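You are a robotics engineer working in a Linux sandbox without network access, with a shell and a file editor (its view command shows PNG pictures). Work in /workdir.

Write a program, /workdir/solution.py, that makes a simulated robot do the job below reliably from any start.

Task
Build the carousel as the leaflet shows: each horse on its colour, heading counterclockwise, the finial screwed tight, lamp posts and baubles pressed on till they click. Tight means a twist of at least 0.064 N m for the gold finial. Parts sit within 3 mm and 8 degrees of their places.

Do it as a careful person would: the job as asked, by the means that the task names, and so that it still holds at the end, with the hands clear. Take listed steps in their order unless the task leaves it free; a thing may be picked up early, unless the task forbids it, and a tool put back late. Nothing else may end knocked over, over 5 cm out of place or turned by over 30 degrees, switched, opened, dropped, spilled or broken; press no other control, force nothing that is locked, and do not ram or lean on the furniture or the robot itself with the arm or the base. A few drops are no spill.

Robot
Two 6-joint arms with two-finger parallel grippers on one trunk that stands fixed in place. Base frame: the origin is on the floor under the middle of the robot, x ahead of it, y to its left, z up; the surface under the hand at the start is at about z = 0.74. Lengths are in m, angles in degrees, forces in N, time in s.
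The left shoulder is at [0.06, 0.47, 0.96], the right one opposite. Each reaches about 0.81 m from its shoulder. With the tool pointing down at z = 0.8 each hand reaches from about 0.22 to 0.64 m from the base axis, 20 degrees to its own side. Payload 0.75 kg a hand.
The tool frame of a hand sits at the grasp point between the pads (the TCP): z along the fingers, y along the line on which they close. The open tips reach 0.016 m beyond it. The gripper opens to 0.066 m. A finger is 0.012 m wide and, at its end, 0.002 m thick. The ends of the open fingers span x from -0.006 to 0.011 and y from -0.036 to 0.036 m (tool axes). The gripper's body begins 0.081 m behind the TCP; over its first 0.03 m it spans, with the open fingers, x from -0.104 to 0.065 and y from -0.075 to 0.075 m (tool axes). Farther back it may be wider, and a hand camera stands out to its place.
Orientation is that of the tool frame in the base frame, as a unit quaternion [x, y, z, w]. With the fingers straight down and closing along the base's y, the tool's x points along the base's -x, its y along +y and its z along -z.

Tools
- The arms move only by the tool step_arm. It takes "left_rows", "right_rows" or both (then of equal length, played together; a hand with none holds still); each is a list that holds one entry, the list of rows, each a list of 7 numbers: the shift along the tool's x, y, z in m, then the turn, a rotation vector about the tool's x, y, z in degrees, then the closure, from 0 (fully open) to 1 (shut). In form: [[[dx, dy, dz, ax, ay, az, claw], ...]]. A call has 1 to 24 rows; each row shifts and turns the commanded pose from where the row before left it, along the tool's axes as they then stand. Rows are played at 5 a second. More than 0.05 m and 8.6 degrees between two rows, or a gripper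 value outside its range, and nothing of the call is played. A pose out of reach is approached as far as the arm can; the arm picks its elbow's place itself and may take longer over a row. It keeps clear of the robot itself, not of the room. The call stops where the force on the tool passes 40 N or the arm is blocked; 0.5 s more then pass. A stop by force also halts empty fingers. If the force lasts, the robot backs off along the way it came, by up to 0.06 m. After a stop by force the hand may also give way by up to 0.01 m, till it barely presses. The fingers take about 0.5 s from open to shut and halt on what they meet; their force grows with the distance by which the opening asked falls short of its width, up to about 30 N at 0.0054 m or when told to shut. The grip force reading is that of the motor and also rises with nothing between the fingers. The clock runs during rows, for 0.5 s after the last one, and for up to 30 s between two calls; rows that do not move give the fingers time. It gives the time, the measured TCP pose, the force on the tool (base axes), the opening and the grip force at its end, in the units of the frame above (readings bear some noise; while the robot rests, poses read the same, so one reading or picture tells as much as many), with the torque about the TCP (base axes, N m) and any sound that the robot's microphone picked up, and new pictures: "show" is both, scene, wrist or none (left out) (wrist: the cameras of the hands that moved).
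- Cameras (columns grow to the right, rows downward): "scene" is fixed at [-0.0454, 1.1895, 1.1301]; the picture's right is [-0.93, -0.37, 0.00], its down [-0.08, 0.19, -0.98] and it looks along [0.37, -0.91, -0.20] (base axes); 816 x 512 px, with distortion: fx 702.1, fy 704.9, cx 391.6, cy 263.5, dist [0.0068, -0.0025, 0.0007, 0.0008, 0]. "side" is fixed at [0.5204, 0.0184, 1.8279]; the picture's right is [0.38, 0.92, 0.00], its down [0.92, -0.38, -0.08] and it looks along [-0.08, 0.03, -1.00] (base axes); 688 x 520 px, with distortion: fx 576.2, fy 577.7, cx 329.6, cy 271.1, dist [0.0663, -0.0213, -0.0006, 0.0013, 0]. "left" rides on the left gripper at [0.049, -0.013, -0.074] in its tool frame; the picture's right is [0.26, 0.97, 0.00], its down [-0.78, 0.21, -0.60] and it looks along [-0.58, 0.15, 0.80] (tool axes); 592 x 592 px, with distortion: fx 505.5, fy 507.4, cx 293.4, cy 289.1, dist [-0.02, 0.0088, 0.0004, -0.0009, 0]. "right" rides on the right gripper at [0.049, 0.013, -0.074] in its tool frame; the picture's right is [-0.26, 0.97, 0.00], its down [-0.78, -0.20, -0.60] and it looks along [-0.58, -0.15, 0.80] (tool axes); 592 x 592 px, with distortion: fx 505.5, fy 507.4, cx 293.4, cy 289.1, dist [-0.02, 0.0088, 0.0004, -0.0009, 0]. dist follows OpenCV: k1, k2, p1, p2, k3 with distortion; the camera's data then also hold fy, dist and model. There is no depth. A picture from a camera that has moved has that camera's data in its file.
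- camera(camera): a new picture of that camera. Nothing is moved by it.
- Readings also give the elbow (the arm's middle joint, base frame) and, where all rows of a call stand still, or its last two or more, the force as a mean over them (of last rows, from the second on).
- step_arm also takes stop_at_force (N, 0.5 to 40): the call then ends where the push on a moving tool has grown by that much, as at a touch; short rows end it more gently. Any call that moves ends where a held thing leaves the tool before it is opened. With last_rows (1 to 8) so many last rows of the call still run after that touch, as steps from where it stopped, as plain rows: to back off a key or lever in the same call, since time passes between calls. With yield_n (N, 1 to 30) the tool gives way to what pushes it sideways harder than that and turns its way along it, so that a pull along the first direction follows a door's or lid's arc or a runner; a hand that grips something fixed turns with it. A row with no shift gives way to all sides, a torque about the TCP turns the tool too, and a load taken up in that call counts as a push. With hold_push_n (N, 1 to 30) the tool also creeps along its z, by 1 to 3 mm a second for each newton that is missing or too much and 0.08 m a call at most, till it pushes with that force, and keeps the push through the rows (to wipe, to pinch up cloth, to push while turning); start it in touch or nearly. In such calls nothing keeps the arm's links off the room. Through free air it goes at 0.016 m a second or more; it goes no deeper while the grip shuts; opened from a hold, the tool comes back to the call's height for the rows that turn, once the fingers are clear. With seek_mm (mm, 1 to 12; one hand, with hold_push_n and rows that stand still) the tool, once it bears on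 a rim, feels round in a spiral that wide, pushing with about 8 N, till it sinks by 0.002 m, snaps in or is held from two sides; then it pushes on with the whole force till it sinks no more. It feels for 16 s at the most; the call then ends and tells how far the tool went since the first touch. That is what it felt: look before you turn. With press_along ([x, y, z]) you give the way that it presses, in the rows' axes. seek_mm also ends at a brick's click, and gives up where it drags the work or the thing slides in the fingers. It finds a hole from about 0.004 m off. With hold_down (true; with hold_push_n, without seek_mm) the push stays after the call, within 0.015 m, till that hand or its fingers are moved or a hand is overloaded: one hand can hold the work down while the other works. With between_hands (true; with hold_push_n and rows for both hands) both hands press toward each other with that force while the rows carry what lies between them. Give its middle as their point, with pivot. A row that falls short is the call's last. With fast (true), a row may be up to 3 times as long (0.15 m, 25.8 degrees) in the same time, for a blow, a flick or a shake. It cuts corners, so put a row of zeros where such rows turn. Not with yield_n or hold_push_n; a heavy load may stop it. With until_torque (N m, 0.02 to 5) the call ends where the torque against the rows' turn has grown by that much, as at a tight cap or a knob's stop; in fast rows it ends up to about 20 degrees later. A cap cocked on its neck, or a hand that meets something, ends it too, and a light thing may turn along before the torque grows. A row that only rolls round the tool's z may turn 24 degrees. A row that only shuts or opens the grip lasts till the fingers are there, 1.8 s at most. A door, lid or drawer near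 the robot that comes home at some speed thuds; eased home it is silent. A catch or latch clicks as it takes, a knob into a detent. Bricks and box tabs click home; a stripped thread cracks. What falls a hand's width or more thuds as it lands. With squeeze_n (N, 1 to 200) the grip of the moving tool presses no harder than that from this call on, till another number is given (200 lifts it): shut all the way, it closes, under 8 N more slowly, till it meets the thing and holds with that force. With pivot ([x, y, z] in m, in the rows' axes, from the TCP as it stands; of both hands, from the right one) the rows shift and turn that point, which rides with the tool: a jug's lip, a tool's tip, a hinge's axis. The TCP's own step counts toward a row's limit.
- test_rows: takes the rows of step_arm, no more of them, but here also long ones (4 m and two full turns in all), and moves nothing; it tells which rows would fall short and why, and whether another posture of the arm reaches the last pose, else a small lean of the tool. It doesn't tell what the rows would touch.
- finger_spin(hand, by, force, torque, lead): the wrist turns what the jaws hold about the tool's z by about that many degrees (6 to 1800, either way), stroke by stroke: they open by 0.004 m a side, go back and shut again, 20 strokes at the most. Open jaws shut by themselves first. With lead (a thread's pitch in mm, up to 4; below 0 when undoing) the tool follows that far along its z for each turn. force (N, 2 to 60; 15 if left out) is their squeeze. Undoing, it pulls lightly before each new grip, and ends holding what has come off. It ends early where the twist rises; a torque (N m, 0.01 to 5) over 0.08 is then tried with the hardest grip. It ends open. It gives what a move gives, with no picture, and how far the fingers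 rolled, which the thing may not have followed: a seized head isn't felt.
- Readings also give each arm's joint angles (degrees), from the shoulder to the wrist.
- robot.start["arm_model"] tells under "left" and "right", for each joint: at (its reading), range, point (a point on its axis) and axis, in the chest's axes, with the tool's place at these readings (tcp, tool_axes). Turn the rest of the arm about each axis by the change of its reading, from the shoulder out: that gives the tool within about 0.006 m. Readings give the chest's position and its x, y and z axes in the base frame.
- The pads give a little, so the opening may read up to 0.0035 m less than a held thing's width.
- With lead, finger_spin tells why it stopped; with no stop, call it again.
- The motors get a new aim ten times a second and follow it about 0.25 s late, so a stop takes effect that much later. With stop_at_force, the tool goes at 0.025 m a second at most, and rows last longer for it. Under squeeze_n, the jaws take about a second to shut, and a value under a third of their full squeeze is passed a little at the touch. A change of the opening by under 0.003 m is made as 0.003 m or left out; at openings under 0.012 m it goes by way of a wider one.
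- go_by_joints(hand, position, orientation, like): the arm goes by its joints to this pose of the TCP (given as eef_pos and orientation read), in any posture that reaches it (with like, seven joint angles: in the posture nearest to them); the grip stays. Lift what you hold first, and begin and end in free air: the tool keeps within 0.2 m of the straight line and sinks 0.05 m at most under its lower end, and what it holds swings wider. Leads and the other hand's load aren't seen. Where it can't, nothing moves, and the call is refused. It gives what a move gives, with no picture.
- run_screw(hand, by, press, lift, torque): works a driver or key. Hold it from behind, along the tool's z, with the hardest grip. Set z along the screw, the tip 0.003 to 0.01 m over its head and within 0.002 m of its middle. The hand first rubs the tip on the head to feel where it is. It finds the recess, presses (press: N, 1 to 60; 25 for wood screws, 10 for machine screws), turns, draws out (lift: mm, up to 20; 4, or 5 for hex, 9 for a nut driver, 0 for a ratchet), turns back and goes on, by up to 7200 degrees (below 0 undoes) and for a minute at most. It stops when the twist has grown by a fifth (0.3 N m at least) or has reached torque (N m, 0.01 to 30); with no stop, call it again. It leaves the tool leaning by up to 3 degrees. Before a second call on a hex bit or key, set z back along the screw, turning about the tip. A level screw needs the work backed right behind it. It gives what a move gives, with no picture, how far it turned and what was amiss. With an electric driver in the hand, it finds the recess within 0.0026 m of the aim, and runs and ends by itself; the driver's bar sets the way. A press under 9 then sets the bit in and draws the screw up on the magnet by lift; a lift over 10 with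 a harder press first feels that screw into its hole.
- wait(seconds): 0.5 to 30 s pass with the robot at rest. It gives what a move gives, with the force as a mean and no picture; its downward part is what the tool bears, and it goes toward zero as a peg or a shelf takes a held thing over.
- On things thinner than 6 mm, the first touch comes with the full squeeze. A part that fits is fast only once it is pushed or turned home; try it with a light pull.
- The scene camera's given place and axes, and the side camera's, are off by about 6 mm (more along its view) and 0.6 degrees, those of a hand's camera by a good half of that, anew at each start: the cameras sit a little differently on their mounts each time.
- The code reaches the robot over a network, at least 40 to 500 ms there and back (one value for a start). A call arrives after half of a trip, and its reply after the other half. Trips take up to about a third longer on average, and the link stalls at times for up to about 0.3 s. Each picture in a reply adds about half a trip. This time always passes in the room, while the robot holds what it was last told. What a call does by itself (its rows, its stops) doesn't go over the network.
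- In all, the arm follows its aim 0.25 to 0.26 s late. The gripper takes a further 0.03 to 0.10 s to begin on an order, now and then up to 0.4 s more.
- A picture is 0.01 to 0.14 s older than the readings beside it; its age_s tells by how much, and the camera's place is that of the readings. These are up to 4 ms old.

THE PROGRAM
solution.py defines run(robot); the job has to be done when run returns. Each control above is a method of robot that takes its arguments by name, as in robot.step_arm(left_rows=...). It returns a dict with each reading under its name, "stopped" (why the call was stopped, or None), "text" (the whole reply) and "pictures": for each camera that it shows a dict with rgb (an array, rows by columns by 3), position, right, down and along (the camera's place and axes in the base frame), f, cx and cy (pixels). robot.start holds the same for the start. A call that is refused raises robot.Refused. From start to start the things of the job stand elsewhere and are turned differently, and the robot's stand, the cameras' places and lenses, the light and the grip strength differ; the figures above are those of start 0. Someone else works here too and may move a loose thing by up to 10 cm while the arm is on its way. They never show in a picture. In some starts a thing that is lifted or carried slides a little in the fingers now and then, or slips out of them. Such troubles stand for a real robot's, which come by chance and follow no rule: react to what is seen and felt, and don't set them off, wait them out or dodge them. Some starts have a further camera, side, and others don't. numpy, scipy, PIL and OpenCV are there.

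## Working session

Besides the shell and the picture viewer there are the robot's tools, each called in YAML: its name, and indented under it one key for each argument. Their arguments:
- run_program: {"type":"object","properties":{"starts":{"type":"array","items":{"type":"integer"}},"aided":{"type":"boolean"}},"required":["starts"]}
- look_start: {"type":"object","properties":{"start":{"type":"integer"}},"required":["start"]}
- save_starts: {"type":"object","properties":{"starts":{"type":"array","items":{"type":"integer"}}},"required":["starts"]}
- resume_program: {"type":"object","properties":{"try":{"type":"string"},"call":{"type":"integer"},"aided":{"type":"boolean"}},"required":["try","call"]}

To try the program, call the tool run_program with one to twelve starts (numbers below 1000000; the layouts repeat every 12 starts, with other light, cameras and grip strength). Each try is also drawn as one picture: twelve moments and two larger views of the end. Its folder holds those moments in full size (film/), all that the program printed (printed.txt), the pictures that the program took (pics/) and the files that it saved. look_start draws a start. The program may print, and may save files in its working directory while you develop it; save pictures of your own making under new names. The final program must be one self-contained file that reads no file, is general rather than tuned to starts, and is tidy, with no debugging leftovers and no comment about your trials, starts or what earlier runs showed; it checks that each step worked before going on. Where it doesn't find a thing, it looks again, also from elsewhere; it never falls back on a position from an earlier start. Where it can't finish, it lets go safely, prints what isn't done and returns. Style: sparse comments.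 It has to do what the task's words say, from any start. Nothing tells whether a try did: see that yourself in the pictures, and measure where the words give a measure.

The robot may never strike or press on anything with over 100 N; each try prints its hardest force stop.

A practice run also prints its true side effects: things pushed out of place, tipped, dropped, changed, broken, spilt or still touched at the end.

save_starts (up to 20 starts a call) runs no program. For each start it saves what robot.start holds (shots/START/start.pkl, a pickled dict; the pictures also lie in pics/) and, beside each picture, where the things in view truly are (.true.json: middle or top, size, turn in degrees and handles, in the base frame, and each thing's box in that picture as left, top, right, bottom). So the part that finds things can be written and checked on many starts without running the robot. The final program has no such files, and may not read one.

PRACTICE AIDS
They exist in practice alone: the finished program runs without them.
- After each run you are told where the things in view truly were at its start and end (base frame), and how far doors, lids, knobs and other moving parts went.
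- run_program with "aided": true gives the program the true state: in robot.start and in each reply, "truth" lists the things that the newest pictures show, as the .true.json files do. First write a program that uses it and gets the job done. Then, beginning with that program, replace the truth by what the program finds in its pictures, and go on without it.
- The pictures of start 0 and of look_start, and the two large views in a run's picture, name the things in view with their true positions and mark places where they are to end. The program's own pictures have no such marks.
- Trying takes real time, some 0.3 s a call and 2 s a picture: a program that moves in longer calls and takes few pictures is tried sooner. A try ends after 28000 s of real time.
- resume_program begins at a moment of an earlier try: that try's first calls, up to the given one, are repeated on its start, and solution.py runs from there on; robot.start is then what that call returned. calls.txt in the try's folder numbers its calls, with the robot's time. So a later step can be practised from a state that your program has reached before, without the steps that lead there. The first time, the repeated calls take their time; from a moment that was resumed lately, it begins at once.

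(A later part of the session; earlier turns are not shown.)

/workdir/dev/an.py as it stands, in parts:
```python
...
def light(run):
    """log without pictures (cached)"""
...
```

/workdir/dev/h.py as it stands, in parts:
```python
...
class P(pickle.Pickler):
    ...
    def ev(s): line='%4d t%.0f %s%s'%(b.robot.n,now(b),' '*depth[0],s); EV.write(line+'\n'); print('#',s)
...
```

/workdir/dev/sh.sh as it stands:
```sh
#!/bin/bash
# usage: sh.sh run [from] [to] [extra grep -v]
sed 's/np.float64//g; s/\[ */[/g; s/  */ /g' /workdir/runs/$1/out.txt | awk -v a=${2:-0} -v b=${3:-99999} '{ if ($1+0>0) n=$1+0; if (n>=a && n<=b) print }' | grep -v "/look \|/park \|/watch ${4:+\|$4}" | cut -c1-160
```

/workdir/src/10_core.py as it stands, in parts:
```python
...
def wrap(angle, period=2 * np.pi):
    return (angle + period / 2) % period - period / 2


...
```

```bash
cd /workdir/dev; cat > t72.py <<'EOF'
"""when do the fitted things move? t72 run start..."""
from an import *
run=sys.argv[1]
for s in map(int,sys.argv[2:]):
    L=light(f'{run}_start{s}'); O=np.array([.525,Y0.get(s%12,0),.79]); last={}; E={}
    for l in open(f'/workdir/runs/{run}_start{s}/ev.txt'):
        if ' step ' in l and 'ck=' in l: E[int(l.split()[0])]=' '.join(l.split()[2:5])
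    print('==',s)
    for n,l in enumerate(L):
        for t in (l[2] or {}).get('truth') or []:
            c=np.array(t['centre'])-O
            if ('horse' in t['name'] or 'canopy' in t['name'] or 'upper' in t['name']) and norm(c[:2])<.06:
                v=np.r_[c/MM,t['tilt'],t['yaw']]; o=last.get(t['name'])
                if o is not None and (norm(v[:3]-o[0][:3])>1.5 or abs(v[3]-o[0][3])>1.5 or abs(wrap(v[4]-o[0][4],360))>2.5) and abs(v[2]-o[0][2])<3:
                    print(' ',o[1],'->',n,E[max(k for k in E if k<=n)],t['name'],o[0],v)
                last[t['name']]=v,n
EOF
python3 t72.py 027 25 26 28 30 31 32 33 34 35 | cut -c1-170
```

```text
== 25
  422 -> 423 step 5 whiteH white horse [ -3.  47.  48.   0. 180.] [ -5.  47.  49.   1. 180.]
  423 -> 424 step 5 whiteH white horse [ -5.  47.  49.   1. 180.] [ -3.  48.  49.   0. 180.]
  460 -> 461 step 6 tealH teal horse [  6. -50.  49.   0.   0.] [  4. -47.  48.   0.   0.]
  494 -> 495 step 7 pinkH pink horse [-48.  -6.  49.   0. -90.] [-47.  -4.  50.   0. -90.]
  495 -> 496 step 7 pinkH pink horse [-47.  -4.  50.   0. -90.] [-47.  -6.  49.   0. -90.]
  578 -> 579 step 9 upper upper column [ 0.  0. 95.  1. 91.] [-1.  1. 93.  0. 92.]
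  618 -> 619 step 10 canopy striped canopy [  1.  -2. 152.   1.   4.] [  2.   0. 152.   1.   4.]
  687 -> 688 step 11 finial upper column [ 1. -1. 82.  0. 90.] [ 0. -1. 82.  1. 84.]
  687 -> 688 step 11 finial striped canopy [  1.  -1. 103.   0.   4.] [  0.  -1. 103.   1.  -2.]
  703 -> 704 step 11 finial striped canopy [ -1.   0. 103.   1.  -3.] [  1.  -1. 103.   0.  -3.]
  707 -> 708 step 11 finial striped canopy [  1.   0. 103.   0.  -2.] [ -1.   0. 103.   1.  -2.]
  708 -> 709 step 11 finial striped canopy [ -1.   0. 103.   1.  -2.] [  1.   0. 103.   0.  -3.]
  714 -> 715 step 11 finial striped canopy [  1.   0. 103.   0.  -3.] [ -1.   0. 103.   1.  -2.]
  715 -> 716 step 11 finial striped canopy [ -1.   0. 103.   1.  -2.] [  1.  -1. 103.   1.  -3.]
  795 -> 796 step 11 finial upper column [ 0. -1. 82.  0. 81.] [ 1.  0. 82.  0. 86.]
  795 -> 796 step 11 finial striped canopy [  1.   0. 103.   0.  -5.] [  1.   0. 103.   0.  -1.]
  799 -> 800 step 11 finial upper column [ 0. -1. 82.  1. 86.] [ 0. -2. 82.  1. 81.]
  799 -> 800 step 11 finial striped canopy [  0.   0. 103.   1.  -1.] [  0.  -1. 103.   1.  -5.]
  800 -> 801 step 11 finial upper column [ 0. -2. 82.  1. 81.] [ 1.  0. 82.  0. 86.]
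  800 -> 801 step 11 finial striped canopy [  0.  -1. 103.   1.  -5.] [  1.   0. 103.   0.  -1.]
  845 -> 846 step 12 bauble upper column [ 1.  0. 82.  0. 86.] [ 0. -3. 82.  3. 86.]
  845 -> 846 step 12 bauble striped canopy [  1.   0. 103.   0.  -1.] [  0.  -3. 103.   3.  -1.]
  849 -> 850 step 12 bauble upper column [ 0. -3. 82.  3. 86.] [ 0.  0. 82.  0. 87.]
  849 -> 850 step 12 bauble striped canopy [  0.  -3. 103.   3.   0.] [  1.   1. 103.   0.   0.]
  893 -> 894 step 13 bauble upper column [ 0.  0. 82.  0. 86.] [ 3. -2. 82.  3. 87.]
  893 -> 894 step 13 bauble striped canopy [  1.   0. 103.   0.   0.] [  4.  -1. 103.   3.   0.]
  896 -> 897 step 13 bauble upper column [ 3. -1. 82.  2. 86.] [ 1. -1. 82.  0. 86.]
  896 -> 897 step 13 bauble striped canopy [  4.  -1. 103.   2.  -1.] [  1.   0. 103.   0.   0.]
  947 -> 948 step 14 bauble upper column [ 1.  0. 82.  0. 87.] [-1. -1. 82.  2. 87.]
  947 -> 948 step 14 bauble striped canopy [  1.   0. 103.   0.   0.] [ -2.  -1. 103.   2.   0.]
  949 -> 950 step 14 bauble upper column [-1. -1. 82.  2. 87.] [ 1. -1. 82.  0. 88.]
  949 -> 950 step 14 bauble striped canopy [ -2.   0. 103.   2.   1.] [  1.   0. 103.   0.   1.]
  995 -> 996 step 15 bauble upper column [ 1.  0. 82.  0. 87.] [ 0.  1. 82.  2. 88.]
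  995 -> 996 step 15 bauble striped canopy [  2.   0. 103.   0.   1.] [  0.   2. 103.   2.   1.]
  998 -> 999 step 15 bauble upper column [ 0.  2. 82.  3. 88.] [ 1. -1. 82.  0. 88.]
  998 -> 999 step 15 bauble striped canopy [  0.   4. 103.   3.   1.] [  1.   0. 103.   0.   1.]
== 26
  404 -> 405 step 4 purpleH purple horse [47.  5. 49.  0. 90.] [49.  4. 47.  0. 89.]
  442 -> 443 step 5 whiteH white horse [ -4.  49.  50.   0. 180.] [ -3.  47.  50.   0. 180.]
  484 -> 485 step 6 tealH teal horse [  5. -47.  49.   0.  -1.] [  6. -48.  48.   0.   0.]
  485 -> 486 step 6 tealH teal horse [  6. -48.  48.   0.   0.] [  4. -48.  49.   0.  -1.]
  622 -> 623 step 9 upper upper column [ 1. -1. 95.  0.  2.] [ 0.  0. 97.  0.  2.]
  708 -> 709 step 11 finial upper column [ 1.  0. 82.  0.  3.] [ 2.  0. 82.  1.  0.]
  713 -> 714 step 11 finial upper column [ 3. -1. 84.  0.  0.] [ 0.  0. 82.  0. -1.]
  713 -> 714 step 11 finial striped canopy [  3.  -1. 105.   0.   2.] [  0.  -1. 103.   0.   2.]
  735 -> 736 step 11 finial upper column [ 1. -1. 82.  0.  0.] [ 1.  0. 82.  0. -7.]
  735 -> 736 step 11 finial striped canopy [  1.  -1. 103.   0.   2.] [  0.   0. 103.   0.  -4.]
  756 -> 757 step 11 finial upper column [ 0.  0. 82.  0. -6.] [ 2. -1. 82.  1. -6.]
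  791 -> 792 step 11 finial upper column [ 0.  0. 82.  0. -6.] [ 2.  0. 82.  1. -7.]
  791 -> 792 step 11 finial striped canopy [  1.   1. 103.   0.  -4.] [  3.   0. 103.   1.  -5.]
  812 -> 813 step 11 finial striped canopy [  1.   0. 103.   0.  -5.] [  3.  -1. 103.   1.  -5.]
  819 -> 820 step 11 finial upper column [ 0.  0. 82.  0. -6.] [ 2.  0. 82.  1. -7.]
  826 -> 827 step 11 finial striped canopy [  1.   0. 103.   0.  -5.] [  3.   0. 103.   1.  -5.]
  843 -> 844 step 11 finial upper column [ 0. -1. 82.  1. -9.] [ 1.  0. 82.  0. -4.]
  843 -> 844 step 11 finial striped canopy [  1.  -1. 103.   1.  -8.] [  1.   0. 103.   0.  -3.]
  847 -> 848 step 11 finial upper column [ 1.  0. 82.  0. -4.] [ 1.  0. 82.  1. -8.]
  847 -> 848 step 11 finial striped canopy [  1.   0. 103.   0.  -3.] [  2.   0. 103.   1.  -7.]
  874 -> 875 step 12 bauble striped canopy [  2.   2. 103.   2.  -5.] [  2.   4. 103.   3.  -4.]
  878 -> 879 step 12 bauble upper column [ 3.  3. 83.  2. -4.] [ 1.  0. 82.  0. -3.]
  878 -> 879 step 12 bauble striped canopy [  4.   4. 104.   2.  -3.] [  1.   0. 103.   0.  -2.]
  906 -> 907 step 13 bauble upper column [ 1.  1. 82.  1. -2.] [-1.  0. 82.  2. -2.]
  906 -> 907 step 13 bauble striped canopy [  1.   1. 103.   1.  -1.] [ -1.   0. 103.   2.  -1.]
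  908 -> 909 step 13 bauble upper column [-1.  0. 82.  2. -2.] [ 1.  0. 82.  0. -1.]
  908 -> 909 step 13 bauble striped canopy [ -1.   0. 103.   2.  -1.] [  2.   0. 103.   0.  -1.]
  940 -> 941 step 14 bauble upper column [ 4.  0. 82.  3. -1.] [ 0. -1. 82.  0. -1.]
  940 -> 941 step 14 bauble striped canopy [  5.   1. 103.   3.  -1.] [  1.   0. 103.   0.  -1.]
  969 -> 970 step 15 bauble upper column [ 0. -1. 82.  1. -2.] [-2. -3. 83.  4. -3.]
  969 -> 970 step 15 bauble striped canopy [  0.  -2. 103.   1.  -1.] [ -2.  -4. 104.   4.  -2.]
  972 -> 973 step 15 bauble upper column [-2. -3. 82.  3. -2.] [ 0.  0. 82.  0. -2.]
  972 -> 973 step 15 bauble striped canopy [ -2.  -4. 103.   3.  -1.] [  1.   1. 103.   0.  -1.]
== 28
  353 -> 354 step 4 purpleH purple horse [47.  4. 48.  0. 90.] [48.  5. 47.  0. 90.]
  391 -> 392 step 5 whiteH white horse [  -7.   48.   47.    0. -180.] [  -5.   49.   48.    0. -180.]
  429 -> 430 step 6 tealH teal horse [  5. -50.  46.   0.   0.] [  6. -48.  47.   0.   0.]
  464 -> 465 step 7 pinkH pink horse [-50.  -6.  51.   2. -89.] [-49.  -4.  49.   0. -90.]
  465 -> 466 step 7 pinkH pink horse [-49.  -4.  49.   0. -90.] [-47.  -6.  49.   0. -90.]
  579 -> 580 step 10 canopy striped canopy [  -1.    0.  168.    2. -179.] [  -1.    0.  166.    0. -179.]
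  588 -> 589 step 10 canopy striped canopy [  -1.   -1.  161.    0. -179.] [  -1.    0.  159.    0. -179.]
  596 -> 597 step 10 canopy striped canopy [   1.    0.  103.    0. -179.] [   0.   -2.  103.    0. -179.]
  661 -> 662 step 11 finial upper column [ 0. -1. 82.  0. 89.] [ 1. -2. 82.  1. 85.]
  661 -> 662 step 11 finial striped canopy [   0.   -1.  103.    0. -179.] [  0.  -2. 103.   1. 176.]
  663 -> 664 step 11 finial upper column [ 0. -2. 82.  1. 84.] [ 0.  0. 82.  0. 84.]
  663 -> 664 step 11 finial striped canopy [ -1.  -2. 103.   1. 176.] [  0.   0. 103.   0. 176.]
  810 -> 811 step 11 finial upper column [ 0.  0. 82.  0. 85.] [ 0.  0. 82.  1. 88.]
  810 -> 811 step 11 finial striped canopy [  0.  -1. 103.   0. 176.] [  0.  -1. 103.   1. 179.]
  831 -> 832 step 11 finial upper column [ 0.  0. 82.  0. 88.] [ 1. -2. 82.  1. 82.]
  831 -> 832 step 11 finial striped canopy [  0.  -1. 103.   0. 179.] [  2.  -2. 103.   1. 173.]
  832 -> 833 step 11 finial upper column [ 1. -2. 82.  1. 82.] [ 0.  0. 82.  0. 82.]
  832 -> 833 step 11 finial striped canopy [  2.  -2. 103.   1. 173.] [  0.  -1. 103.   0. 173.]
  833 -> 834 step 11 finial upper column [ 0.  0. 82.  0. 82.] [ 0.  0. 82.  0. 85.]
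  833 -> 834 step 11 finial striped canopy [  0.  -1. 103.   0. 173.] [  0.  -1. 103.   0. 176.]
  858 -> 859 step 12 bauble upper column [ 0.  0. 82.  0. 85.] [ 0. -2. 82.  2. 85.]
  858 -> 859 step 12 bauble striped canopy [  0.  -1. 103.   0. 176.] [  0.  -3. 103.   2. 176.]
  860 -> 861 step 12 bauble upper column [ 0. -2. 82.  2. 85.] [ 0.  0. 82.  0. 85.]
  860 -> 861 step 12 bauble striped canopy [  0.  -3. 103.   2. 176.] [  0.  -1. 103.   0. 176.]
  863 -> 864 step 12 bauble striped canopy [  0.  -2. 103.   1. 176.] [  0.  -4. 103.   2. 176.]
  866 -> 867 step 12 bauble upper column [-1. -3. 82.  3. 85.] [ 0.  0. 82.  0. 85.]
  866 -> 867 step 12 bauble striped canopy [ -1.  -5. 103.   3. 176.] [  0.  -1. 103.   0. 176.]
  889 -> 890 step 13 bauble upper column [ 0.  0. 82.  0. 85.] [ 2. -1. 82.  1. 86.]
  889 -> 890 step 13 bauble striped canopy [  0.  -1. 103.   0. 176.] [  2.  -2. 103.   1. 177.]
  890 -> 891 step 13 bauble upper column [ 2. -1. 82.  1. 86.] [ 3. -1. 82.  3. 86.]
  890 -> 891 step 13 bauble striped canopy [  2.  -2. 103.   1. 177.] [  4.  -2. 103.   3. 177.]
  892 -> 893 step 13 bauble upper column [ 3. -1. 82.  3. 86.] [ 0.  0. 82.  0. 86.]
  892 -> 893 step 13 bauble striped canopy [  4.  -2. 103.   3. 177.] [  0.  -1. 103.   0. 177.]
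  904 -> 905 step 13 bauble upper column [ 1. -1. 82.  1. 87.] [ 3.  0. 82.  3. 88.]
  904 -> 905 step 13 bauble striped canopy [  1.  -1. 103.   1. 178.] [  4.   0. 103.   3. 179.]
  906 -> 907 step 13 bauble upper column [ 3.  0. 82.  2. 88.] [ 0.  0. 82.  0. 88.]
  906 -> 907 step 13 bauble striped canopy [  4.   0. 103.   2. 179.] [  0.  -1. 103.   0. 179.]
  937 -> 938 step 14 bauble upper column [-1. -1. 82.  1. 88.] [-2. -2. 82.  3. 88.]
  937 -> 938 step 14 bauble striped canopy [ -1.  -2. 103.   1. 179.] [ -3.  -3. 103.   3. 179.]
  939 -> 940 step 14 bauble upper column [-2. -2. 82.  3. 88.] [ 1. -1. 82.  0. 88.]
  939 -> 940 step 14 bauble striped canopy [ -3.  -3. 103.   3. 179.] [  1.  -1. 103.   0. 179.]
  967 -> 968 step 15 bauble striped canopy [   0.   -2.  103.    1. -180.] [  2.  -2. 103.   1. 180.]
  969 -> 970 step 15 bauble upper column [ 1.  0. 82.  1. 88.] [ 2.  2. 82.  3. 88.]
  969 -> 970 step 15 bauble striped canopy [  1.  -1. 103.   1. 179.] [  2.   2. 103.   3. 179.]
  971 -> 972 step 15 bauble upper column [ 2.  1. 82.  2. 87.] [ 1. -1. 82.  0. 87.]
  971 -> 972 step 15 bauble striped canopy [  2.   2. 103.   2. 178.] [  1.  -1. 103.   0. 178.]
== 30
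  336 -> 337 step 4 purpleH purple horse [46.  4. 48.  0. 90.] [49.  5. 49.  0. 90.]
  371 -> 372 step 5 whiteH white horse [ -6.  48.  49.   0. 180.] [ -4.  49.  49.   0. 180.]
  373 -> 374 step 5 whiteH white horse [  -3.   47.   43.    1. -180.] [  -5.   48.   43.    1. -179.]
  374 -> 375 step 5 whiteH white horse [  -5.   48.   43.    1. -179.] [  -6.   51.   44.    2. -179.]
  375 -> 376 step 5 whiteH white horse [  -6.   51.   44.    2. -179.] [  -5.   48.   43.    2. -179.]
  377 -> 378 step 5 whiteH white horse [  -5.   48.   44.    1. -179.] [  -6.   50.   44.    2. -179.]
  386 -> 387 step 5 whiteH white horse [  -2.   49.   47.    0. -180.] [ -5.  48.  46.   0. 180.]
  421 -> 422 step 6 tealH teal horse [  4. -47.  50.   0.   0.] [  5. -47.  48.   0.   0.]
  425 -> 426 step 6 tealH teal horse [  5. -48.  36.   0.   0.] [  5. -48.  34.   0.   0.]
  453 -> 454 step 7 pinkH pink horse [-48.  -4.  49.   0. -90.] [-47.  -6.  48.   1. -91.]
  454 -> 455 step 7 pinkH pink horse [-47.  -6.  48.   1. -91.] [-48.  -3.  46.   0. -90.]
  530 -> 531 step 9 upper upper column [ 0. -2. 94.  0.  1.] [-2. -1. 96.  0.  0.]
  531 -> 532 step 9 upper upper column [-2. -1. 96.  0.  0.] [ 0.  1. 96.  0.  0.]
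  565 -> 566 step 10 canopy striped canopy [ -1.   0. 160.   0.   2.] [  1.   1. 161.   0.   3.]
  572 -> 573 step 10 canopy upper column [ 1.  0. 82.  0.  0.] [ 1. -2. 82.  1.  0.]
  574 -> 575 step 10 canopy striped canopy [  1.  -2. 103.   1.   3.] [  1.  -1. 103.   1.   8.]
  609 -> 610 step 11 finial striped canopy [  2.  -1. 103.   1.   8.] [  1.   0. 104.   1.   8.]
  631 -> 632 step 11 finial upper column [ 0.  1. 82.  0.  0.] [ 0.  1. 82.  0. -6.]
  631 -> 632 step 11 finial striped canopy [  0.   1. 103.   0.   9.] [  0.   1. 103.   0.   2.]
  680 -> 681 step 11 finial striped canopy [  0.   0. 103.   0.   2.] [  1.   2. 103.   1.   2.]
  681 -> 682 step 11 finial striped canopy [  1.   2. 103.   1.   2.] [  0.   0. 103.   0.   2.]
  720 -> 721 step 11 finial striped canopy [  0.   0. 103.   0.   2.] [  1.  -2. 103.   1.   2.]
  740 -> 741 step 11 finial striped canopy [  1.  -1. 103.   0.   2.] [  1.   1. 103.   1.   2.]
  780 -> 781 step 11 finial striped canopy [  0.   0. 103.   0.   2.] [  1.  -2. 103.   1.   2.]
  781 -> 782 step 11 finial striped canopy [  1.  -2. 103.   1.   2.] [  1.   0. 103.   0.   0.]
  782 -> 783 step 11 finial upper column [ 0.  0. 82.  0. -7.] [ 0.  2. 82.  1. -7.]
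  782 -> 783 step 11 finial striped canopy [  1.   0. 103.   0.   0.] [  1.   2. 103.   1.   0.]
  783 -> 784 step 11 finial upper column [ 0.  2. 82.  1. -7.] [ 0.  0. 82.  0. -5.]
  783 -> 784 step 11 finial striped canopy [  1.   2. 103.   1.   0.] [  1.   0. 103.   0.   2.]
  789 -> 790 step 11 finial upper column [ 0.  2. 82.  1. -7.] [ 0.  0. 82.  0. -5.]
  789 -> 790 step 11 finial striped canopy [  0.   2. 103.   1.   0.] [  1.   0. 103.   0.   2.]
  793 -> 794 step 11 finial upper column [ 0.  0. 82.  0. -5.] [-3.  4. 82.  4. -6.]
  793 -> 794 step 11 finial striped canopy [  1.  -1. 103.   0.   2.] [ -4.   5. 103.   4.   2.]
  794 -> 795 step 11 finial white horse [  -4.   48.   34.    0. -180.] [ -4.  51.  34.   3. 180.]
  794 -> 795 step 11 finial upper column [-3.  4. 82.  4. -6.] [-2. 11. 84.  6. -4.]
  794 -> 795 step 11 finial striped canopy [ -4.   5. 103.   4.   2.] [ -3.  12. 105.   6.   4.]
  795 -> 796 step 11 finial white horse [ -4.  51.  34.   3. 180.] [ -4.  44.  34.   6. 180.]
  795 -> 796 step 11 finial upper column [-2. 11. 84.  6. -4.] [ 0. -1. 82.  1. -1.]
  795 -> 796 step 11 finial striped canopy [ -3.  12. 105.   6.   4.] [  0.  -1. 103.   1.   7.]
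  815 -> 816 step 11 finial striped canopy [  0.   0. 103.   0.   7.] [  2.   0. 103.   0.   6.]
  816 -> 817 step 11 finial upper column [ 1.  1. 82.  0. -1.] [ 0.  0. 82.  0. -7.]
  816 -> 817 step 11 finial striped canopy [  2.   0. 103.   0.   6.] [  0.   0. 103.   0.   0.]
  818 -> 819 step 11 finial striped canopy [ -1.  -1. 103.   1.   0.] [  1.   0. 103.   0.   2.]
  854 -> 855 step 11 finial striped canopy [ -1.  -1. 103.   1.   0.] [  1.   0. 103.   0.   2.]
  864 -> 865 step 11 finial upper column [ 0.  0. 82.  0. -5.] [ 0.  0. 82.  0. -8.]
  866 -> 867 step 11 finial striped canopy [  0.   0. 103.   0.  -1.] [  1.   0. 103.   0.   2.]
  872 -> 873 step 11 finial striped canopy [  1.   0. 103.   0.  -1.] [  1.   0. 103.   0.   2.]
  875 -> 876 step 11 finial upper column [ 0.  0. 82.  0. -6.] [ 2.  0. 82.  0. -6.]
< truncated lines 168-245 >
...step 11 finial upper column [ 1.  0. 82.  0. -1.] [ 0.  0. 82.  0. -6.]
  721 -> 722 step 11 finial striped canopy [  1.   1. 103.   0.   2.] [  0.   0. 103.   0.  -3.]
  769 -> 770 step 11 finial striped canopy [  1.   0. 103.   1.  -3.] [ -1.   0. 103.   1.  -4.]
  771 -> 772 step 11 finial striped canopy [ -2.   1. 103.   1.  -4.] [  0.   1. 103.   0.  -4.]
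  800 -> 801 step 11 finial striped canopy [  1.   0. 103.   0.  -4.] [ -1.   1. 103.   1.  -4.]
  806 -> 807 step 11 finial striped canopy [  0.   0. 103.   0.  -4.] [ -2.   1. 103.   1.  -4.]
  807 -> 808 step 11 finial striped canopy [ -2.   1. 103.   1.  -4.] [  0.   1. 103.   0.  -4.]
  852 -> 853 step 11 finial upper column [ 0.  0. 82.  0. -6.] [ 1.  2. 82.  1. -6.]
  853 -> 854 step 11 finial upper column [ 1.  2. 82.  1. -6.] [ 0.  0. 82.  0. -6.]
  871 -> 872 step 11 finial upper column [ 1.  1. 82.  0. -6.] [-1.  1. 82.  1. -9.]
  871 -> 872 step 11 finial striped canopy [  0.   1. 103.   0.  -4.] [ -2.   2. 103.   1.  -7.]
  873 -> 874 step 11 finial upper column [-1.  1. 82.  1. -9.] [ 0.  1. 82.  0. -1.]
  873 -> 874 step 11 finial striped canopy [ -2.   2. 103.   1.  -7.] [  0.   1. 103.   0.   0.]
  875 -> 876 step 12 bauble teal horse [  5. -48.  34.   0.   0.] [  5. -44.  34.   6.   0.]
  875 -> 876 step 12 bauble purple horse [48.  5. 34.  0. 90.] [47.  9. 34.  6. 90.]
  901 -> 902 step 12 bauble upper column [ 0.  1. 82.  0. -1.] [ 1.  3. 82.  3. -1.]
  901 -> 902 step 12 bauble striped canopy [  0.   1. 103.   0.   1.] [  1.   4. 103.   3.   0.]
  906 -> 907 step 12 bauble upper column [ 1.  3. 82.  3. -2.] [ 0.  0. 82.  0. -2.]
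  906 -> 907 step 12 bauble striped canopy [  1.   4. 103.   3.   0.] [  0.   0. 103.   0.   0.]
  959 -> 960 step 13 bauble upper column [ 0.  0. 82.  0. -1.] [-3.  0. 82.  3. -1.]
  959 -> 960 step 13 bauble striped canopy [  0.   1. 103.   0.   0.] [ -4.   0. 103.   3.   0.]
  960 -> 961 step 13 bauble striped canopy [ -4.   0. 103.   3.   0.] [ -4.   2. 103.   3.   0.]
  962 -> 963 step 13 bauble upper column [-2.  2. 82.  3. -1.] [ 1.  0. 82.  0. -1.]
  962 -> 963 step 13 bauble striped canopy [ -3.   2. 103.   3.   0.] [  0.   1. 103.   0.   0.]
  1020 -> 1021 step 14 bauble upper column [ 1.  0. 82.  1. -2.] [ 3.  1. 82.  3. -2.]
  1020 -> 1021 step 14 bauble striped canopy [  1.   0. 103.   1.   0.] [  3.   2. 103.   3.   0.]
  1023 -> 1024 step 14 bauble upper column [ 3.  2. 82.  3. -2.] [ 1.  2. 82.  2. -1.]
  1023 -> 1024 step 14 bauble striped canopy [  3.   3. 103.   3.   0.] [  0.   2. 103.   2.   0.]
  1024 -> 1025 step 15 bauble upper column [ 1.  2. 82.  2. -1.] [ 1.  0. 82.  0. -1.]
  1024 -> 1025 step 15 bauble striped canopy [  0.   2. 103.   2.   0.] [  0.   0. 103.   0.   0.]
  1069 -> 1070 step 15 bauble upper column [ 0.  0. 82.  0. -1.] [ 1. -2. 82.  3. -1.]
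  1069 -> 1070 step 15 bauble striped canopy [  0.   0. 103.   0.   0.] [  0.  -3. 103.   3.   0.]
  1071 -> 1072 step 15 bauble upper column [ 0. -2. 82.  4. -1.] [ 1. -3. 83.  4. -1.]
  1076 -> 1077 step 15 bauble upper column [ 1. -3. 84.  6. -1.] [ 1.  0. 82.  0. -1.]
  1076 -> 1077 step 15 bauble striped canopy [  1.  -5. 105.   6.   1.] [  0.   0. 103.   0.   1.]
  1092 -> 1093 step 15 bauble upper column [ 1. -1. 82.  1. -1.] [ 2. -2. 83.  5.  0.]
  1092 -> 1093 step 15 bauble striped canopy [  1.  -1. 103.   1.   1.] [  2.  -4. 104.   5.   1.]
  1095 -> 1096 step 15 bauble upper column [ 3. -3. 83.  5.  0.] [ 0.  0. 82.  0.  0.]
  1095 -> 1096 step 15 bauble striped canopy [  4.  -4. 104.   5.   2.] [  0.   0. 103.   0.   2.]
== 33
  386 -> 387 step 5 whiteH white horse [  -5.   48.   49.    0. -180.] [ -3.  47.  47.   0. 180.]
  387 -> 388 step 5 whiteH white horse [ -3.  47.  47.   0. 180.] [  -6.   49.   48.    0. -180.]
  389 -> 390 step 5 whiteH white horse [ -4.  48.  41.   0. 180.] [ -4.  48.  39.   0. 180.]
  391 -> 392 step 5 whiteH white horse [ -4.  48.  39.   0. 180.] [  -4.   49.   37.    0. -180.]
  425 -> 426 step 6 tealH teal horse [  4. -47.  48.   0.   1.] [  5. -48.  47.   0.   0.]
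  467 -> 468 step 7 pinkH pink horse [-48.  -3.  48.   0. -90.] [-47.  -5.  49.   0. -90.]
  468 -> 469 step 7 pinkH pink horse [-47.  -5.  49.   0. -90.] [-49.  -5.  48.   0. -90.]
  543 -> 544 step 9 upper upper column [-1. -2. 96.  0. -2.] [ 0.  0. 95.  0. -2.]
  587 -> 588 step 10 canopy striped canopy [ -1.   1. 159.   1. -86.] [ -2.   0. 161.   1. -83.]
  588 -> 589 step 10 canopy striped canopy [ -2.   0. 161.   1. -83.] [  0.   2. 160.   0. -83.]
  724 -> 725 step 11 finial upper column [ 1.  0. 82.  0. -2.] [ 0.  0. 82.  0. -6.]
  724 -> 725 step 11 finial striped canopy [  1.   0. 103.   0. -84.] [  1.   0. 103.   0. -88.]
  827 -> 828 step 11 finial striped canopy [  1.   0. 103.   0. -89.] [  1.   2. 103.   1. -89.]
  858 -> 859 step 11 finial striped canopy [  1.   2. 103.   1. -89.] [  1.   0. 103.   0. -89.]
  874 -> 875 step 11 finial striped canopy [  2.   0. 103.   1. -89.] [  1.   2. 103.   1. -91.]
  876 -> 877 step 11 finial upper column [ 1.  2. 82.  2. -8.] [ 1.  0. 82.  0. -5.]
  876 -> 877 step 11 finial striped canopy [  1.   3. 103.   2. -91.] [  1.   1. 103.   0. -87.]
  880 -> 881 step 11 finial upper column [ 1.  0. 82.  1. -4.] [ 0.  3. 82.  2. -8.]
  880 -> 881 step 11 finial striped canopy [  1.   0. 103.   1. -87.] [  0.   4. 103.   2. -91.]
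  882 -> 883 step 11 finial upper column [ 0.  4. 82.  3. -7.] [ 1.  0. 82.  0. -3.]
  882 -> 883 step 11 finial striped canopy [  0.   5. 103.   3. -90.] [  1.   1. 103.   0. -86.]
  886 -> 887 step 11 finial upper column [ 2.  0. 82.  1. -3.] [ 0.  2. 82.  1. -8.]
  886 -> 887 step 11 finial striped canopy [  2.   0. 103.   1. -86.] [  0.   3. 103.   1. -91.]
  887 -> 888 step 11 finial upper column [ 0.  2. 82.  1. -8.] [ 1.  4. 82.  3. -7.]
  887 -> 888 step 11 finial striped canopy [  0.   3. 103.   1. -91.] [  1.   5. 103.   3. -90.]
  888 -> 889 step 11 finial upper column [ 1.  4. 82.  3. -7.] [ 1.  0. 82.  0. -4.]
  888 -> 889 step 11 finial striped canopy [  1.   5. 103.   3. -90.] [  1.   1. 103.   0. -87.]
  892 -> 893 step 11 finial upper column [ 1.  0. 82.  0. -4.] [ 1.  2. 82.  1. -8.]
  892 -> 893 step 11 finial striped canopy [  2.   1. 103.   0. -86.] [  1.   2. 103.   1. -91.]
  893 -> 894 step 11 finial striped canopy [  1.   2. 103.   1. -91.] [  2.   4. 103.   2. -91.]
  894 -> 895 step 11 finial upper column [ 1.  3. 82.  2. -8.] [ 1.  0. 82.  0. -3.]
  894 -> 895 step 11 finial striped canopy [  2.   4. 103.   2. -91.] [  1.   1. 103.   0. -86.]
  921 -> 922 step 12 bauble upper column [ 1.  0. 82.  0. -3.] [ 0. -1. 82.  2. -4.]
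  921 -> 922 step 12 bauble striped canopy [  1.   0. 103.   0. -86.] [ -1.  -1. 103.   2. -87.]
  924 -> 925 step 12 bauble upper column [ 0. -1. 82.  2. -5.] [ 1.  1. 82.  0. -5.]
  924 -> 925 step 12 bauble striped canopy [ -1.  -2. 103.   2. -88.] [  1.   1. 103.   0. -87.]
  964 -> 965 step 13 bauble striped canopy [  1.   1. 103.   0. -87.] [  3.   1. 103.   1. -87.]
  967 -> 968 step 13 bauble upper column [ 2.  1. 82.  2. -4.] [ 0.  0. 82.  0. -3.]
  967 -> 968 step 13 bauble striped canopy [  3.   1. 103.   2. -86.] [  0.   1. 103.   0. -86.]
  976 -> 977 step 13 bauble striped canopy [  0.   1. 103.   0. -86.] [  2.   0. 103.   1. -86.]
  983 -> 984 step 13 bauble upper column [ 4.  1. 82.  3. -5.] [ 0.  0. 82.  0. -4.]
  983 -> 984 step 13 bauble striped canopy [  5.   1. 103.   3. -87.] [  1.   1. 103.   0. -87.]
  1008 -> 1009 step 14 bauble upper column [ 0.  1. 82.  0. -4.] [-2.  1. 82.  3. -5.]
  1008 -> 1009 step 14 bauble striped canopy [  0.   1. 103.   0. -87.] [ -3.   2. 103.   3. -87.]
  1010 -> 1011 step 14 bauble pink horse [-47.  -3.  34.   1. -90.] [-47.  -5.  34.   1. -90.]
  1011 -> 1012 step 14 bauble pink horse [-47.  -5.  34.   1. -90.] [-47.  -3.  34.   0. -90.]
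  1011 -> 1012 step 14 bauble upper column [-2.  2. 82.  3. -5.] [ 1.  0. 82.  0. -4.]
  1011 -> 1012 step 14 bauble striped canopy [ -3.   3. 103.   3. -88.] [  1.   1. 103.   0. -87.]
  1043 -> 1044 step 15 bauble upper column [ 1.  1. 82.  1. -4.] [ 3.  2. 82.  3. -4.]
  1043 -> 1044 step 15 bauble striped canopy [  2.   2. 103.   1. -87.] [  3.   3. 103.   3. -87.]
  1045 -> 1046 step 15 bauble upper column [ 3.  2. 82.  2. -5.] [ 1.  0. 82.  0. -5.]
  1045 -> 1046 step 15 bauble striped canopy [  3.   3. 103.   2. -87.] [  1.   1. 103.   0. -88.]
== 34
  389 -> 390 step 4 purpleH purple horse [47.  7. 47.  3. 91.] [49.  4. 49.  0. 90.]
  390 -> 391 step 4 purpleH purple horse [49.  4. 49.  0. 90.] [48.  4. 51.  0. 90.]
  395 -> 396 step 4 purpleH purple horse [48.  4. 36.  1. 90.] [48.  4. 34.  1. 90.]
  443 -> 444 step 5 whiteH white horse [ -6.  48.  55.   0. 180.] [ -5.  47.  54.   0. 180.]
  450 -> 451 step 5 whiteH white horse [ -4.  47.  48.   0. 179.] [ -3.  49.  50.   0. 180.]
  451 -> 452 step 5 whiteH white horse [ -3.  49.  50.   0. 180.] [ -5.  49.  49.   0. 180.]
  455 -> 456 step 5 whiteH white horse [ -4.  48.  36.   0. 180.] [ -4.  48.  34.   0. 179.]
  133 -> 509 step 7 pinkH pink horse [  51.   30.   79.   51. -133.] [-49.  -3.  79.   0. -90.]
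  510 -> 511 step 7 pinkH pink horse [-49.  -4.  57.   0. -90.] [-49.  -5.  55.   0. -90.]
  519 -> 520 step 7 pinkH pink horse [-48.  -5.  36.   0. -90.] [-48.  -5.  34.   1. -90.]
  630 -> 631 step 10 canopy striped canopy [ -2.  -1. 169.   0. -86.] [  0.   0. 169.   0. -86.]
  677 -> 678 step 11 finial upper column [ 0. -1. 82.  0.  2.] [-1.  0. 82.  0. -1.]
  703 -> 704 step 11 finial upper column [ 0.  0. 82.  0. -1.] [ 1.  0. 82.  1. -6.]
  703 -> 704 step 11 finial striped canopy [  1.   0. 103.   0. -86.] [  1.   0. 103.   1. -91.]
  738 -> 739 step 11 finial striped canopy [  0.   1. 103.   0. -91.] [  2.   1. 103.   1. -91.]
  782 -> 783 step 11 finial striped canopy [  2.   2. 103.   1. -91.] [  1.   0. 103.   0. -91.]
  801 -> 802 step 11 finial striped canopy [  0.   1. 103.   0. -91.] [  2.   2. 103.   1. -92.]
  810 -> 811 step 11 finial striped canopy [  1.   1. 103.   1. -92.] [ -1.   1. 103.   1. -93.]
  811 -> 812 step 11 finial upper column [ 0.  0. 82.  1. -8.] [ 1.  0. 82.  0. -5.]
  811 -> 812 step 11 finial striped canopy [ -1.   1. 103.   1. -93.] [  0.   1. 103.   0. -90.]
  815 -> 816 step 11 finial upper column [ 0.  0. 82.  0. -5.] [ 0.  0. 82.  1. -8.]
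  815 -> 816 step 11 finial striped canopy [  0.   1. 103.   0. -90.] [ -1.   0. 103.   1. -93.]
  861 -> 862 step 12 bauble upper column [ 1.  0. 82.  1. -6.] [ 0. -2. 82.  3. -5.]
  861 -> 862 step 12 bauble striped canopy [  0.   0. 103.   1. -91.] [  0.  -3. 103.   3. -90.]
  864 -> 865 step 12 bauble upper column [ 0. -2. 82.  2. -5.] [ 1.  1. 82.  0. -4.]
  864 -> 865 step 12 bauble striped canopy [  0.  -3. 103.   2. -90.] [  0.   1. 103.   0. -90.]
  903 -> 904 step 13 bauble striped canopy [  0.   1. 103.   0. -90.] [  2.   0. 103.   1. -90.]
  905 -> 906 step 13 bauble upper column [ 2.  0. 82.  2. -5.] [ 1.  1. 82.  0. -5.]
  905 -> 906 step 13 bauble striped canopy [  2.   0. 103.   2. -90.] [  0.   1. 103.   0. -90.]
  909 -> 910 step 13 bauble upper column [ 1.  0. 82.  0. -4.] [ 2.  0. 82.  2. -4.]
  909 -> 910 step 13 bauble striped canopy [  1.   1. 103.   0. -89.] [  3.   1. 103.   2. -90.]
  912 -> 913 step 13 bauble upper column [ 3.  0. 82.  2. -5.] [ 0.  0. 82.  0. -5.]
  912 -> 913 step 13 bauble striped canopy [  4.   0. 103.   2. -90.] [  0.   1. 103.   0. -90.]
  957 -> 958 step 14 bauble upper column [ 1.  0. 82.  0. -5.] [-2.  2. 82.  3. -5.]
  957 -> 958 step 14 bauble striped canopy [  0.   1. 103.   0. -90.] [ -4.   3. 103.   3. -90.]
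  960 -> 961 step 14 bauble upper column [-3.  2. 82.  3. -5.] [ 1.  0. 82.  0. -5.]
  960 -> 961 step 14 bauble striped canopy [ -4.   3. 103.   3. -90.] [  0.   1. 103.   0. -90.]
  1006 -> 1007 step 15 bauble upper column [ 1.  1. 82.  1. -4.] [ 1.  2. 82.  3. -4.]
  1006 -> 1007 step 15 bauble striped canopy [  0.   2. 103.   1. -89.] [  0.   4. 103.   3. -89.]
  1008 -> 1009 step 15 bauble upper column [ 1.  3. 82.  2. -4.] [ 1.  0. 82.  0. -3.]
  1008 -> 1009 step 15 bauble striped canopy [  1.   4. 103.   2. -89.] [  0.   0. 103.   0. -89.]
== 35
  434 -> 435 step 4 purpleH purple horse [47.  5. 48.  1. 90.] [50.  4. 47.  0. 90.]
  469 -> 470 step 5 whiteH white horse [ -3.  47.  48.   0. 180.] [ -5.  48.  49.   0. 180.]
  506 -> 507 step 6 tealH teal horse [  6. -48.  41.   0.   0.] [  6. -47.  39.   0.   0.]
  535 -> 536 step 7 pinkH pink horse [-50.  -5.  51.   1. -90.] [-47.  -3.  51.   1. -89.]
  539 -> 540 step 7 pinkH pink horse [-46.  -3.  43.   1. -91.] [-47.  -5.  43.   0. -91.]
  632 -> 633 step 9 upper upper column [-1.  0. 95.  1. 92.] [ 0. -1. 96.  1. 92.]
  673 -> 674 step 10 canopy striped canopy [ -1.  -1. 152.   1. -87.] [ -1.   0. 150.   0. -87.]
  744 -> 745 step 11 finial upper column [ 0.  0. 82.  0. 91.] [ 1.  1. 82.  0. 84.]
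  744 -> 745 step 11 finial striped canopy [  1.   0. 103.   0. -88.] [  2.   1. 103.   0. -95.]
  864 -> 865 step 11 finial upper column [ 0.  0. 82.  0. 84.] [ 0.  0. 82.  1. 81.]
  864 -> 865 step 11 finial striped canopy [  1.   1. 103.   0. -96.] [  0.   1. 103.   1. -99.]
  866 -> 867 step 11 finial upper column [ 1.  1. 82.  1. 82.] [ 1.  0. 82.  0. 88.]
  866 -> 867 step 11 finial striped canopy [  1.   2. 103.   1. -99.] [  1.   1. 103.   0. -92.]
  920 -> 921 step 12 bauble upper column [ 0.  0. 82.  0. 87.] [ 2.  0. 82.  2. 87.]
  920 -> 921 step 12 bauble striped canopy [  0.   1. 103.   0. -93.] [  3.   0. 103.   2. -93.]
  922 -> 923 step 12 bauble upper column [ 2. -1. 82.  3. 87.] [ 3. -3. 83.  5. 86.]
  922 -> 923 step 12 bauble striped canopy [  3.  -1. 103.   3. -94.] [  4.  -4. 103.   5. -94.]
  931 -> 932 step 12 bauble striped canopy [  5.  -4. 104.   6. -94.] [  6.  -3. 103.   5. -94.]
  932 -> 933 step 12 bauble upper column [ 5. -3. 83.  5. 86.] [ 2.  0. 82.  2. 86.]
  932 -> 933 step 12 bauble striped canopy [  6.  -3. 103.   5. -94.] [  3.   0. 103.   2. -95.]
  933 -> 934 step 13 bauble upper column [ 2.  0. 82.  2. 86.] [ 0.  1. 82.  0. 85.]
  933 -> 934 step 13 bauble striped canopy [  3.   0. 103.   2. -95.] [  1.   1. 103.   0. -95.]
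  966 -> 967 step 13 bauble upper column [ 1.  3. 82.  3. 86.] [ 1.  0. 82.  0. 86.]
  966 -> 967 step 13 bauble striped canopy [  1.   5. 103.   3. -95.] [  1.   1. 103.   0. -94.]
  1011 -> 1012 step 14 bauble striped canopy [ -1.  -2. 103.   3. -95.] [ -2.  -4. 103.   3. -96.]
  1013 -> 1014 step 14 bauble upper column [-1. -3. 82.  3. 85.] [ 1.  0. 82.  1. 85.]
  1013 -> 1014 step 14 bauble striped canopy [ -2.  -4. 103.   3. -95.] [  1.   0. 103.   1. -95.]
  1048 -> 1049 step 15 bauble striped canopy [ -1.   2. 103.   2. -95.] [ -3.   2. 103.   3. -95.]
  1051 -> 1052 step 15 bauble upper column [-2.  2. 82.  3. 87.] [ 1.  1. 82.  0. 87.]
  1051 -> 1052 step 15 bauble striped canopy [ -3.   3. 103.   3. -94.] [  1.   1. 103.   0. -93.]
```

```bash
cd /workdir; bash dev/sh.sh 027_start32 866 880; grep stroke runs/027_start32/ev.txt | tail -8 | cut -c1-100; bash dev/sh.sh 027_start30 788 798;  grep stroke runs/027_start30/ev.txt | tail -32 | cut -c1-100
```

```text
866 t1506 g2/n3 r op22.6 g13 F[12. 9. 0.] tool [-0.8 -2.1 148.1]
867 t1507 g2/n3 r op22.6 g14 F[-9. -15. -0.] tool [-2.2 -0.1 147.8]
868 t1508 wind/n3 r op34.6 g0 F[-3. -5. 2.] tool [-3.5 1.7 148.3]
869 t1512 g2/n3 r op34.6 g0 F[-14. -10. -1.] tool [0.5 -2.9 147.6]
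# stroke left0.2 M 0.05 0.15
870 t1512 look/n3 r op34.6 g0 F[-14. -10. -0.] tool [0.5 -2.4 148.1]
 refine measure/best_fit finial q0.66 [0.2 0.9 126. ] tilt [0.1 -0.4] change [-0.5 0.2 -0.3] [0.4 0.1 -0. ] [0]
871 t1514 wind/n3 r op22.6 g13 F[2. 2. -0.] tool [0.7 -1.5 148.3]
872 t1516 g2/n3 r op23.0 g15 F[7. 7. -1.] tool [-3. 0.4 148.3]
873 t1518 g2/n3 r op23.4 g13 F[-8. -12. -1.] tool [-4.2 2. 147.8]
# stroke left0.0 M 0.22 0.22
# wind -> z126.0
874 t1520 screw/n3 r op35.2 g0 F[-10. -15. -2.] tool [-4.4 2. 146.7]
875 t1521 lift/n3 r op35.2 g0 F[-9. -12. -3.] tool [-5.3 1.4 176.5]
# step 12 bauble ck=1520.6 cpu236 wall3217 mem348
# grasp bauble (68.6,289.3,-31.6) l az -42 lean 6 roll 0 camover op27
876 t1524 park/n3 r op35.2 g0 F[6. 1. 2.] tool [-189.1 -471.9 261.2]
877 t1526 open_wide/n3 l op65.9 g0 F[7. 0. 3.] tool [-189.5 469.4 262.9]
878 t1528 grasp/n3 l op65.9 g0 F[-12. 4. 1.] tool [63. 293.9 27. ]
879 t1529 look/n3 l op65.9 g0 F[-11. 4. 2.] tool [63.2 293.9 27. ]
 refine g/sight bauble q0.88 [60.2 297.2 -31. ] tilt [41.9 -38.5] change [-0.1 0.4 1.8] [0. 0. -0.2] [0]
 refine g/sight bauble q0.89 [60.4 297.1 -30.5] tilt [41.9 -38.5] change [0.7 -0.3 0.6] [0.1 -0.2 -1.8] [0]
 refine g/sight bauble q0.44 [70.1 289.2 -38.2] tilt [0. 0.] change [2.2 -1.1 -0.2] [-0. 0. -0.] [0]
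 refine g/sight bauble q0.54 [57.2 290.9 -30.7] tilt [55.5 -12.4] change [0.1 0.6 0.3] [1.5 -0. -12.4] [0]
 refine g/sight bauble q0.23 [59.8 279.7 -31. ] tilt [40.7 39.7] change [-0.4 -2.9 0. ] [0. 0.1 -0.7] [0]
 refine g/sight bauble q0.36 [65.3 280. -31.1] tilt [-1.3 56.9] change [-2.6 0.6 -0.1] [-0.1 -0.2 1.3] [0]
 refine g/sight bauble q0.46 [74.7 283.6 -30.7] tilt [-40. 40.5] change [-1. 1. 0.3] [-0.2 -0.1 -0.4] [0]
 refine g/sight bauble q0.38 [77.9 291.7 -31. ] tilt [-56.8 3.1] change [-0.9 1.4 0. ] [-0.4 -0. -3.1] [0]
 refine g/sight bauble q0.32 [79.4 298.5 -31. ] tilt [-36.8 -43.4] change [3.7 0.5 0. ] [0.4 0.4 4.7] [0]
 refine g/sight bauble q0.49 [68.2 301.5 -31.2] tilt [9.2 -56.1] change [0.2 0.3 -0.1] [-0.1 1.1 9.2] [0]
 refine g/sight bauble q0.89 [60.3 297.1 -30.7] tilt [42.1 -38.3] change [0.1 -0.9 0.3] [-0.2 0.3 2.7] [0]
# sight -> (68.5,289.6,-29.8) [true-(-0.3,-0.8,-0.2) tilt83 yaw137 vs tilt83 yaw44]
880 t1531 g2/n3 l op27.0 g0 F[1. -1. 2.] tool [66.8 292.2 -6.1]
 833 t1445   stroke left1.6 M 0.11 0.12
 839 t1456   stroke left1.5 M 0.08 0.09
 845 t1467   stroke left1.2 M 0.11 0.13
 851 t1479   stroke left0.9 M 0.11 0.11
 857 t1490   stroke left0.6 M 0.09 0.07
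 863 t1501   stroke left0.3 M 0.10 0.10
 869 t1512   stroke left0.2 M 0.05 0.15
 873 t1518   stroke left0.0 M 0.22 0.22
788 t1457 g2/n3 l op23.1 g14 F[9. -12. -0.] tool [-1. 1.9 147.3]
789 t1459 g2/n3 l op22.8 g13 F[-13. 8. 0.] tool [-0.1 3.1 146.9]
790 t1460 wind/n3 l op34.7 g0 F[-14. 11. -2.] tool [-0.2 2.9 147.3]
791 t1463 g2/n3 l op34.7 g0 F[-10. 15. -2.] tool [-1.7 0.4 147.4]
# stroke left0.0 M 0.10 0.16
792 t1464 look/n3 l op34.7 g0 F[-9. 14. -2.] tool [-1.2 0.8 147.9]
 refine measure/best_fit finial q0.73 [-0. 0.2 125.9] tilt [-0.3 0.2] change [-0.9 -0.1 0.1] [-0.2 -0.3 0. ] [0]
793 t1466 wind/n3 l op22.8 g15 F[-0. 2. 1.] tool [-0.2 -0.3 146.6]
794 t1469 g2/n3 l op20.8 g16 F[4. -7. -1.] tool [-1.1 3.1 147.5]
795 t1471 g2/n3 l op9.2 g16 F[-10. 6. -3.] tool [-3.4 -0.3 150.3] STOP stopped in row 6 (left hand): the held thing left the tool; the commanded pose is now the
# STOPPED g2/n3 stopped in row 6 (left hand): the held thing left the tool; the commanded pose is now the measured one
# TROUBLE the left arm was stopped @ step screw wind glide play take_stock
796 t1472 screw/n3 l op35.3 g0 F[8. -6. 2.] tool [-2.4 -0.9 150.7]
797 t1474 lift/n3 l op35.3 g0 F[-12. 10. -3.] tool [-1.7 -1.7 200.2]
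Trouble: the left arm was stopped.
# recover 
798 t1475 lift/n3 l op35.3 g0 F[-10. 8. -3.] tool [-1.1 -1.9 235.1]
# find 
# step 11 finial ck=1474.7 cpu215 wall3111 mem301
 713 t1315   stroke left3.0 M 0.06 0.08
 719 t1327   stroke left2.8 M 0.07 0.06
 725 t1338   stroke left2.6 M 0.04 0.11
 731 t1350   stroke left2.3 M 0.07 0.10
 737 t1361   stroke left2.1 M 0.03 0.09
 743 t1373   stroke left1.7 M 0.06 0.09
 749 t1384   stroke left1.4 M 0.09 0.12
 755 t1395   stroke left1.2 M 0.07 0.08
 761 t1407   stroke left1.0 M 0.05 0.11
 767 t1418   stroke left0.7 M 0.10 0.11
 773 t1429   stroke left0.4 M 0.08 0.10
 779 t1440   stroke left0.3 M 0.05 0.15
 785 t1452   stroke left0.2 M 0.10 0.15
 791 t1463   stroke left0.0 M 0.10 0.16
 814 t1504   stroke left0.0 M 0.05 0.07 0.11 -0.10
 820 t1516   stroke left0.2 M 0.14 0.19
 826 t1528   stroke left0.3 M 0.15 0.16
 832 t1540   stroke left0.0 M 0.11 0.13
 838 t1553   stroke left0.3 M 0.14 0.13
 842 t1561   stroke left0.0 M 0.16 0.16
 844 t1566   stroke left0.0 M 
 850 t1579   stroke left0.1 M 0.13 0.17
 856 t1591   stroke left0.1 M 0.09 0.11
 862 t1603   stroke left0.3 M 0.12 0.18
 866 t1610   stroke left0.2 M 0.18 0.16
 868 t1616   stroke left0.2 M 
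 872 t1622   stroke left0.1 M 0.18 0.15
 874 t1628   stroke left0.1 M 
 880 t1640   stroke left0.2 M 0.13 0.13
 884 t1647   stroke left0.1 M 0.16 0.14
 886 t1653   stroke left0.1 M 
 890 t1660   stroke left0.1 M 0.16 0.22
```

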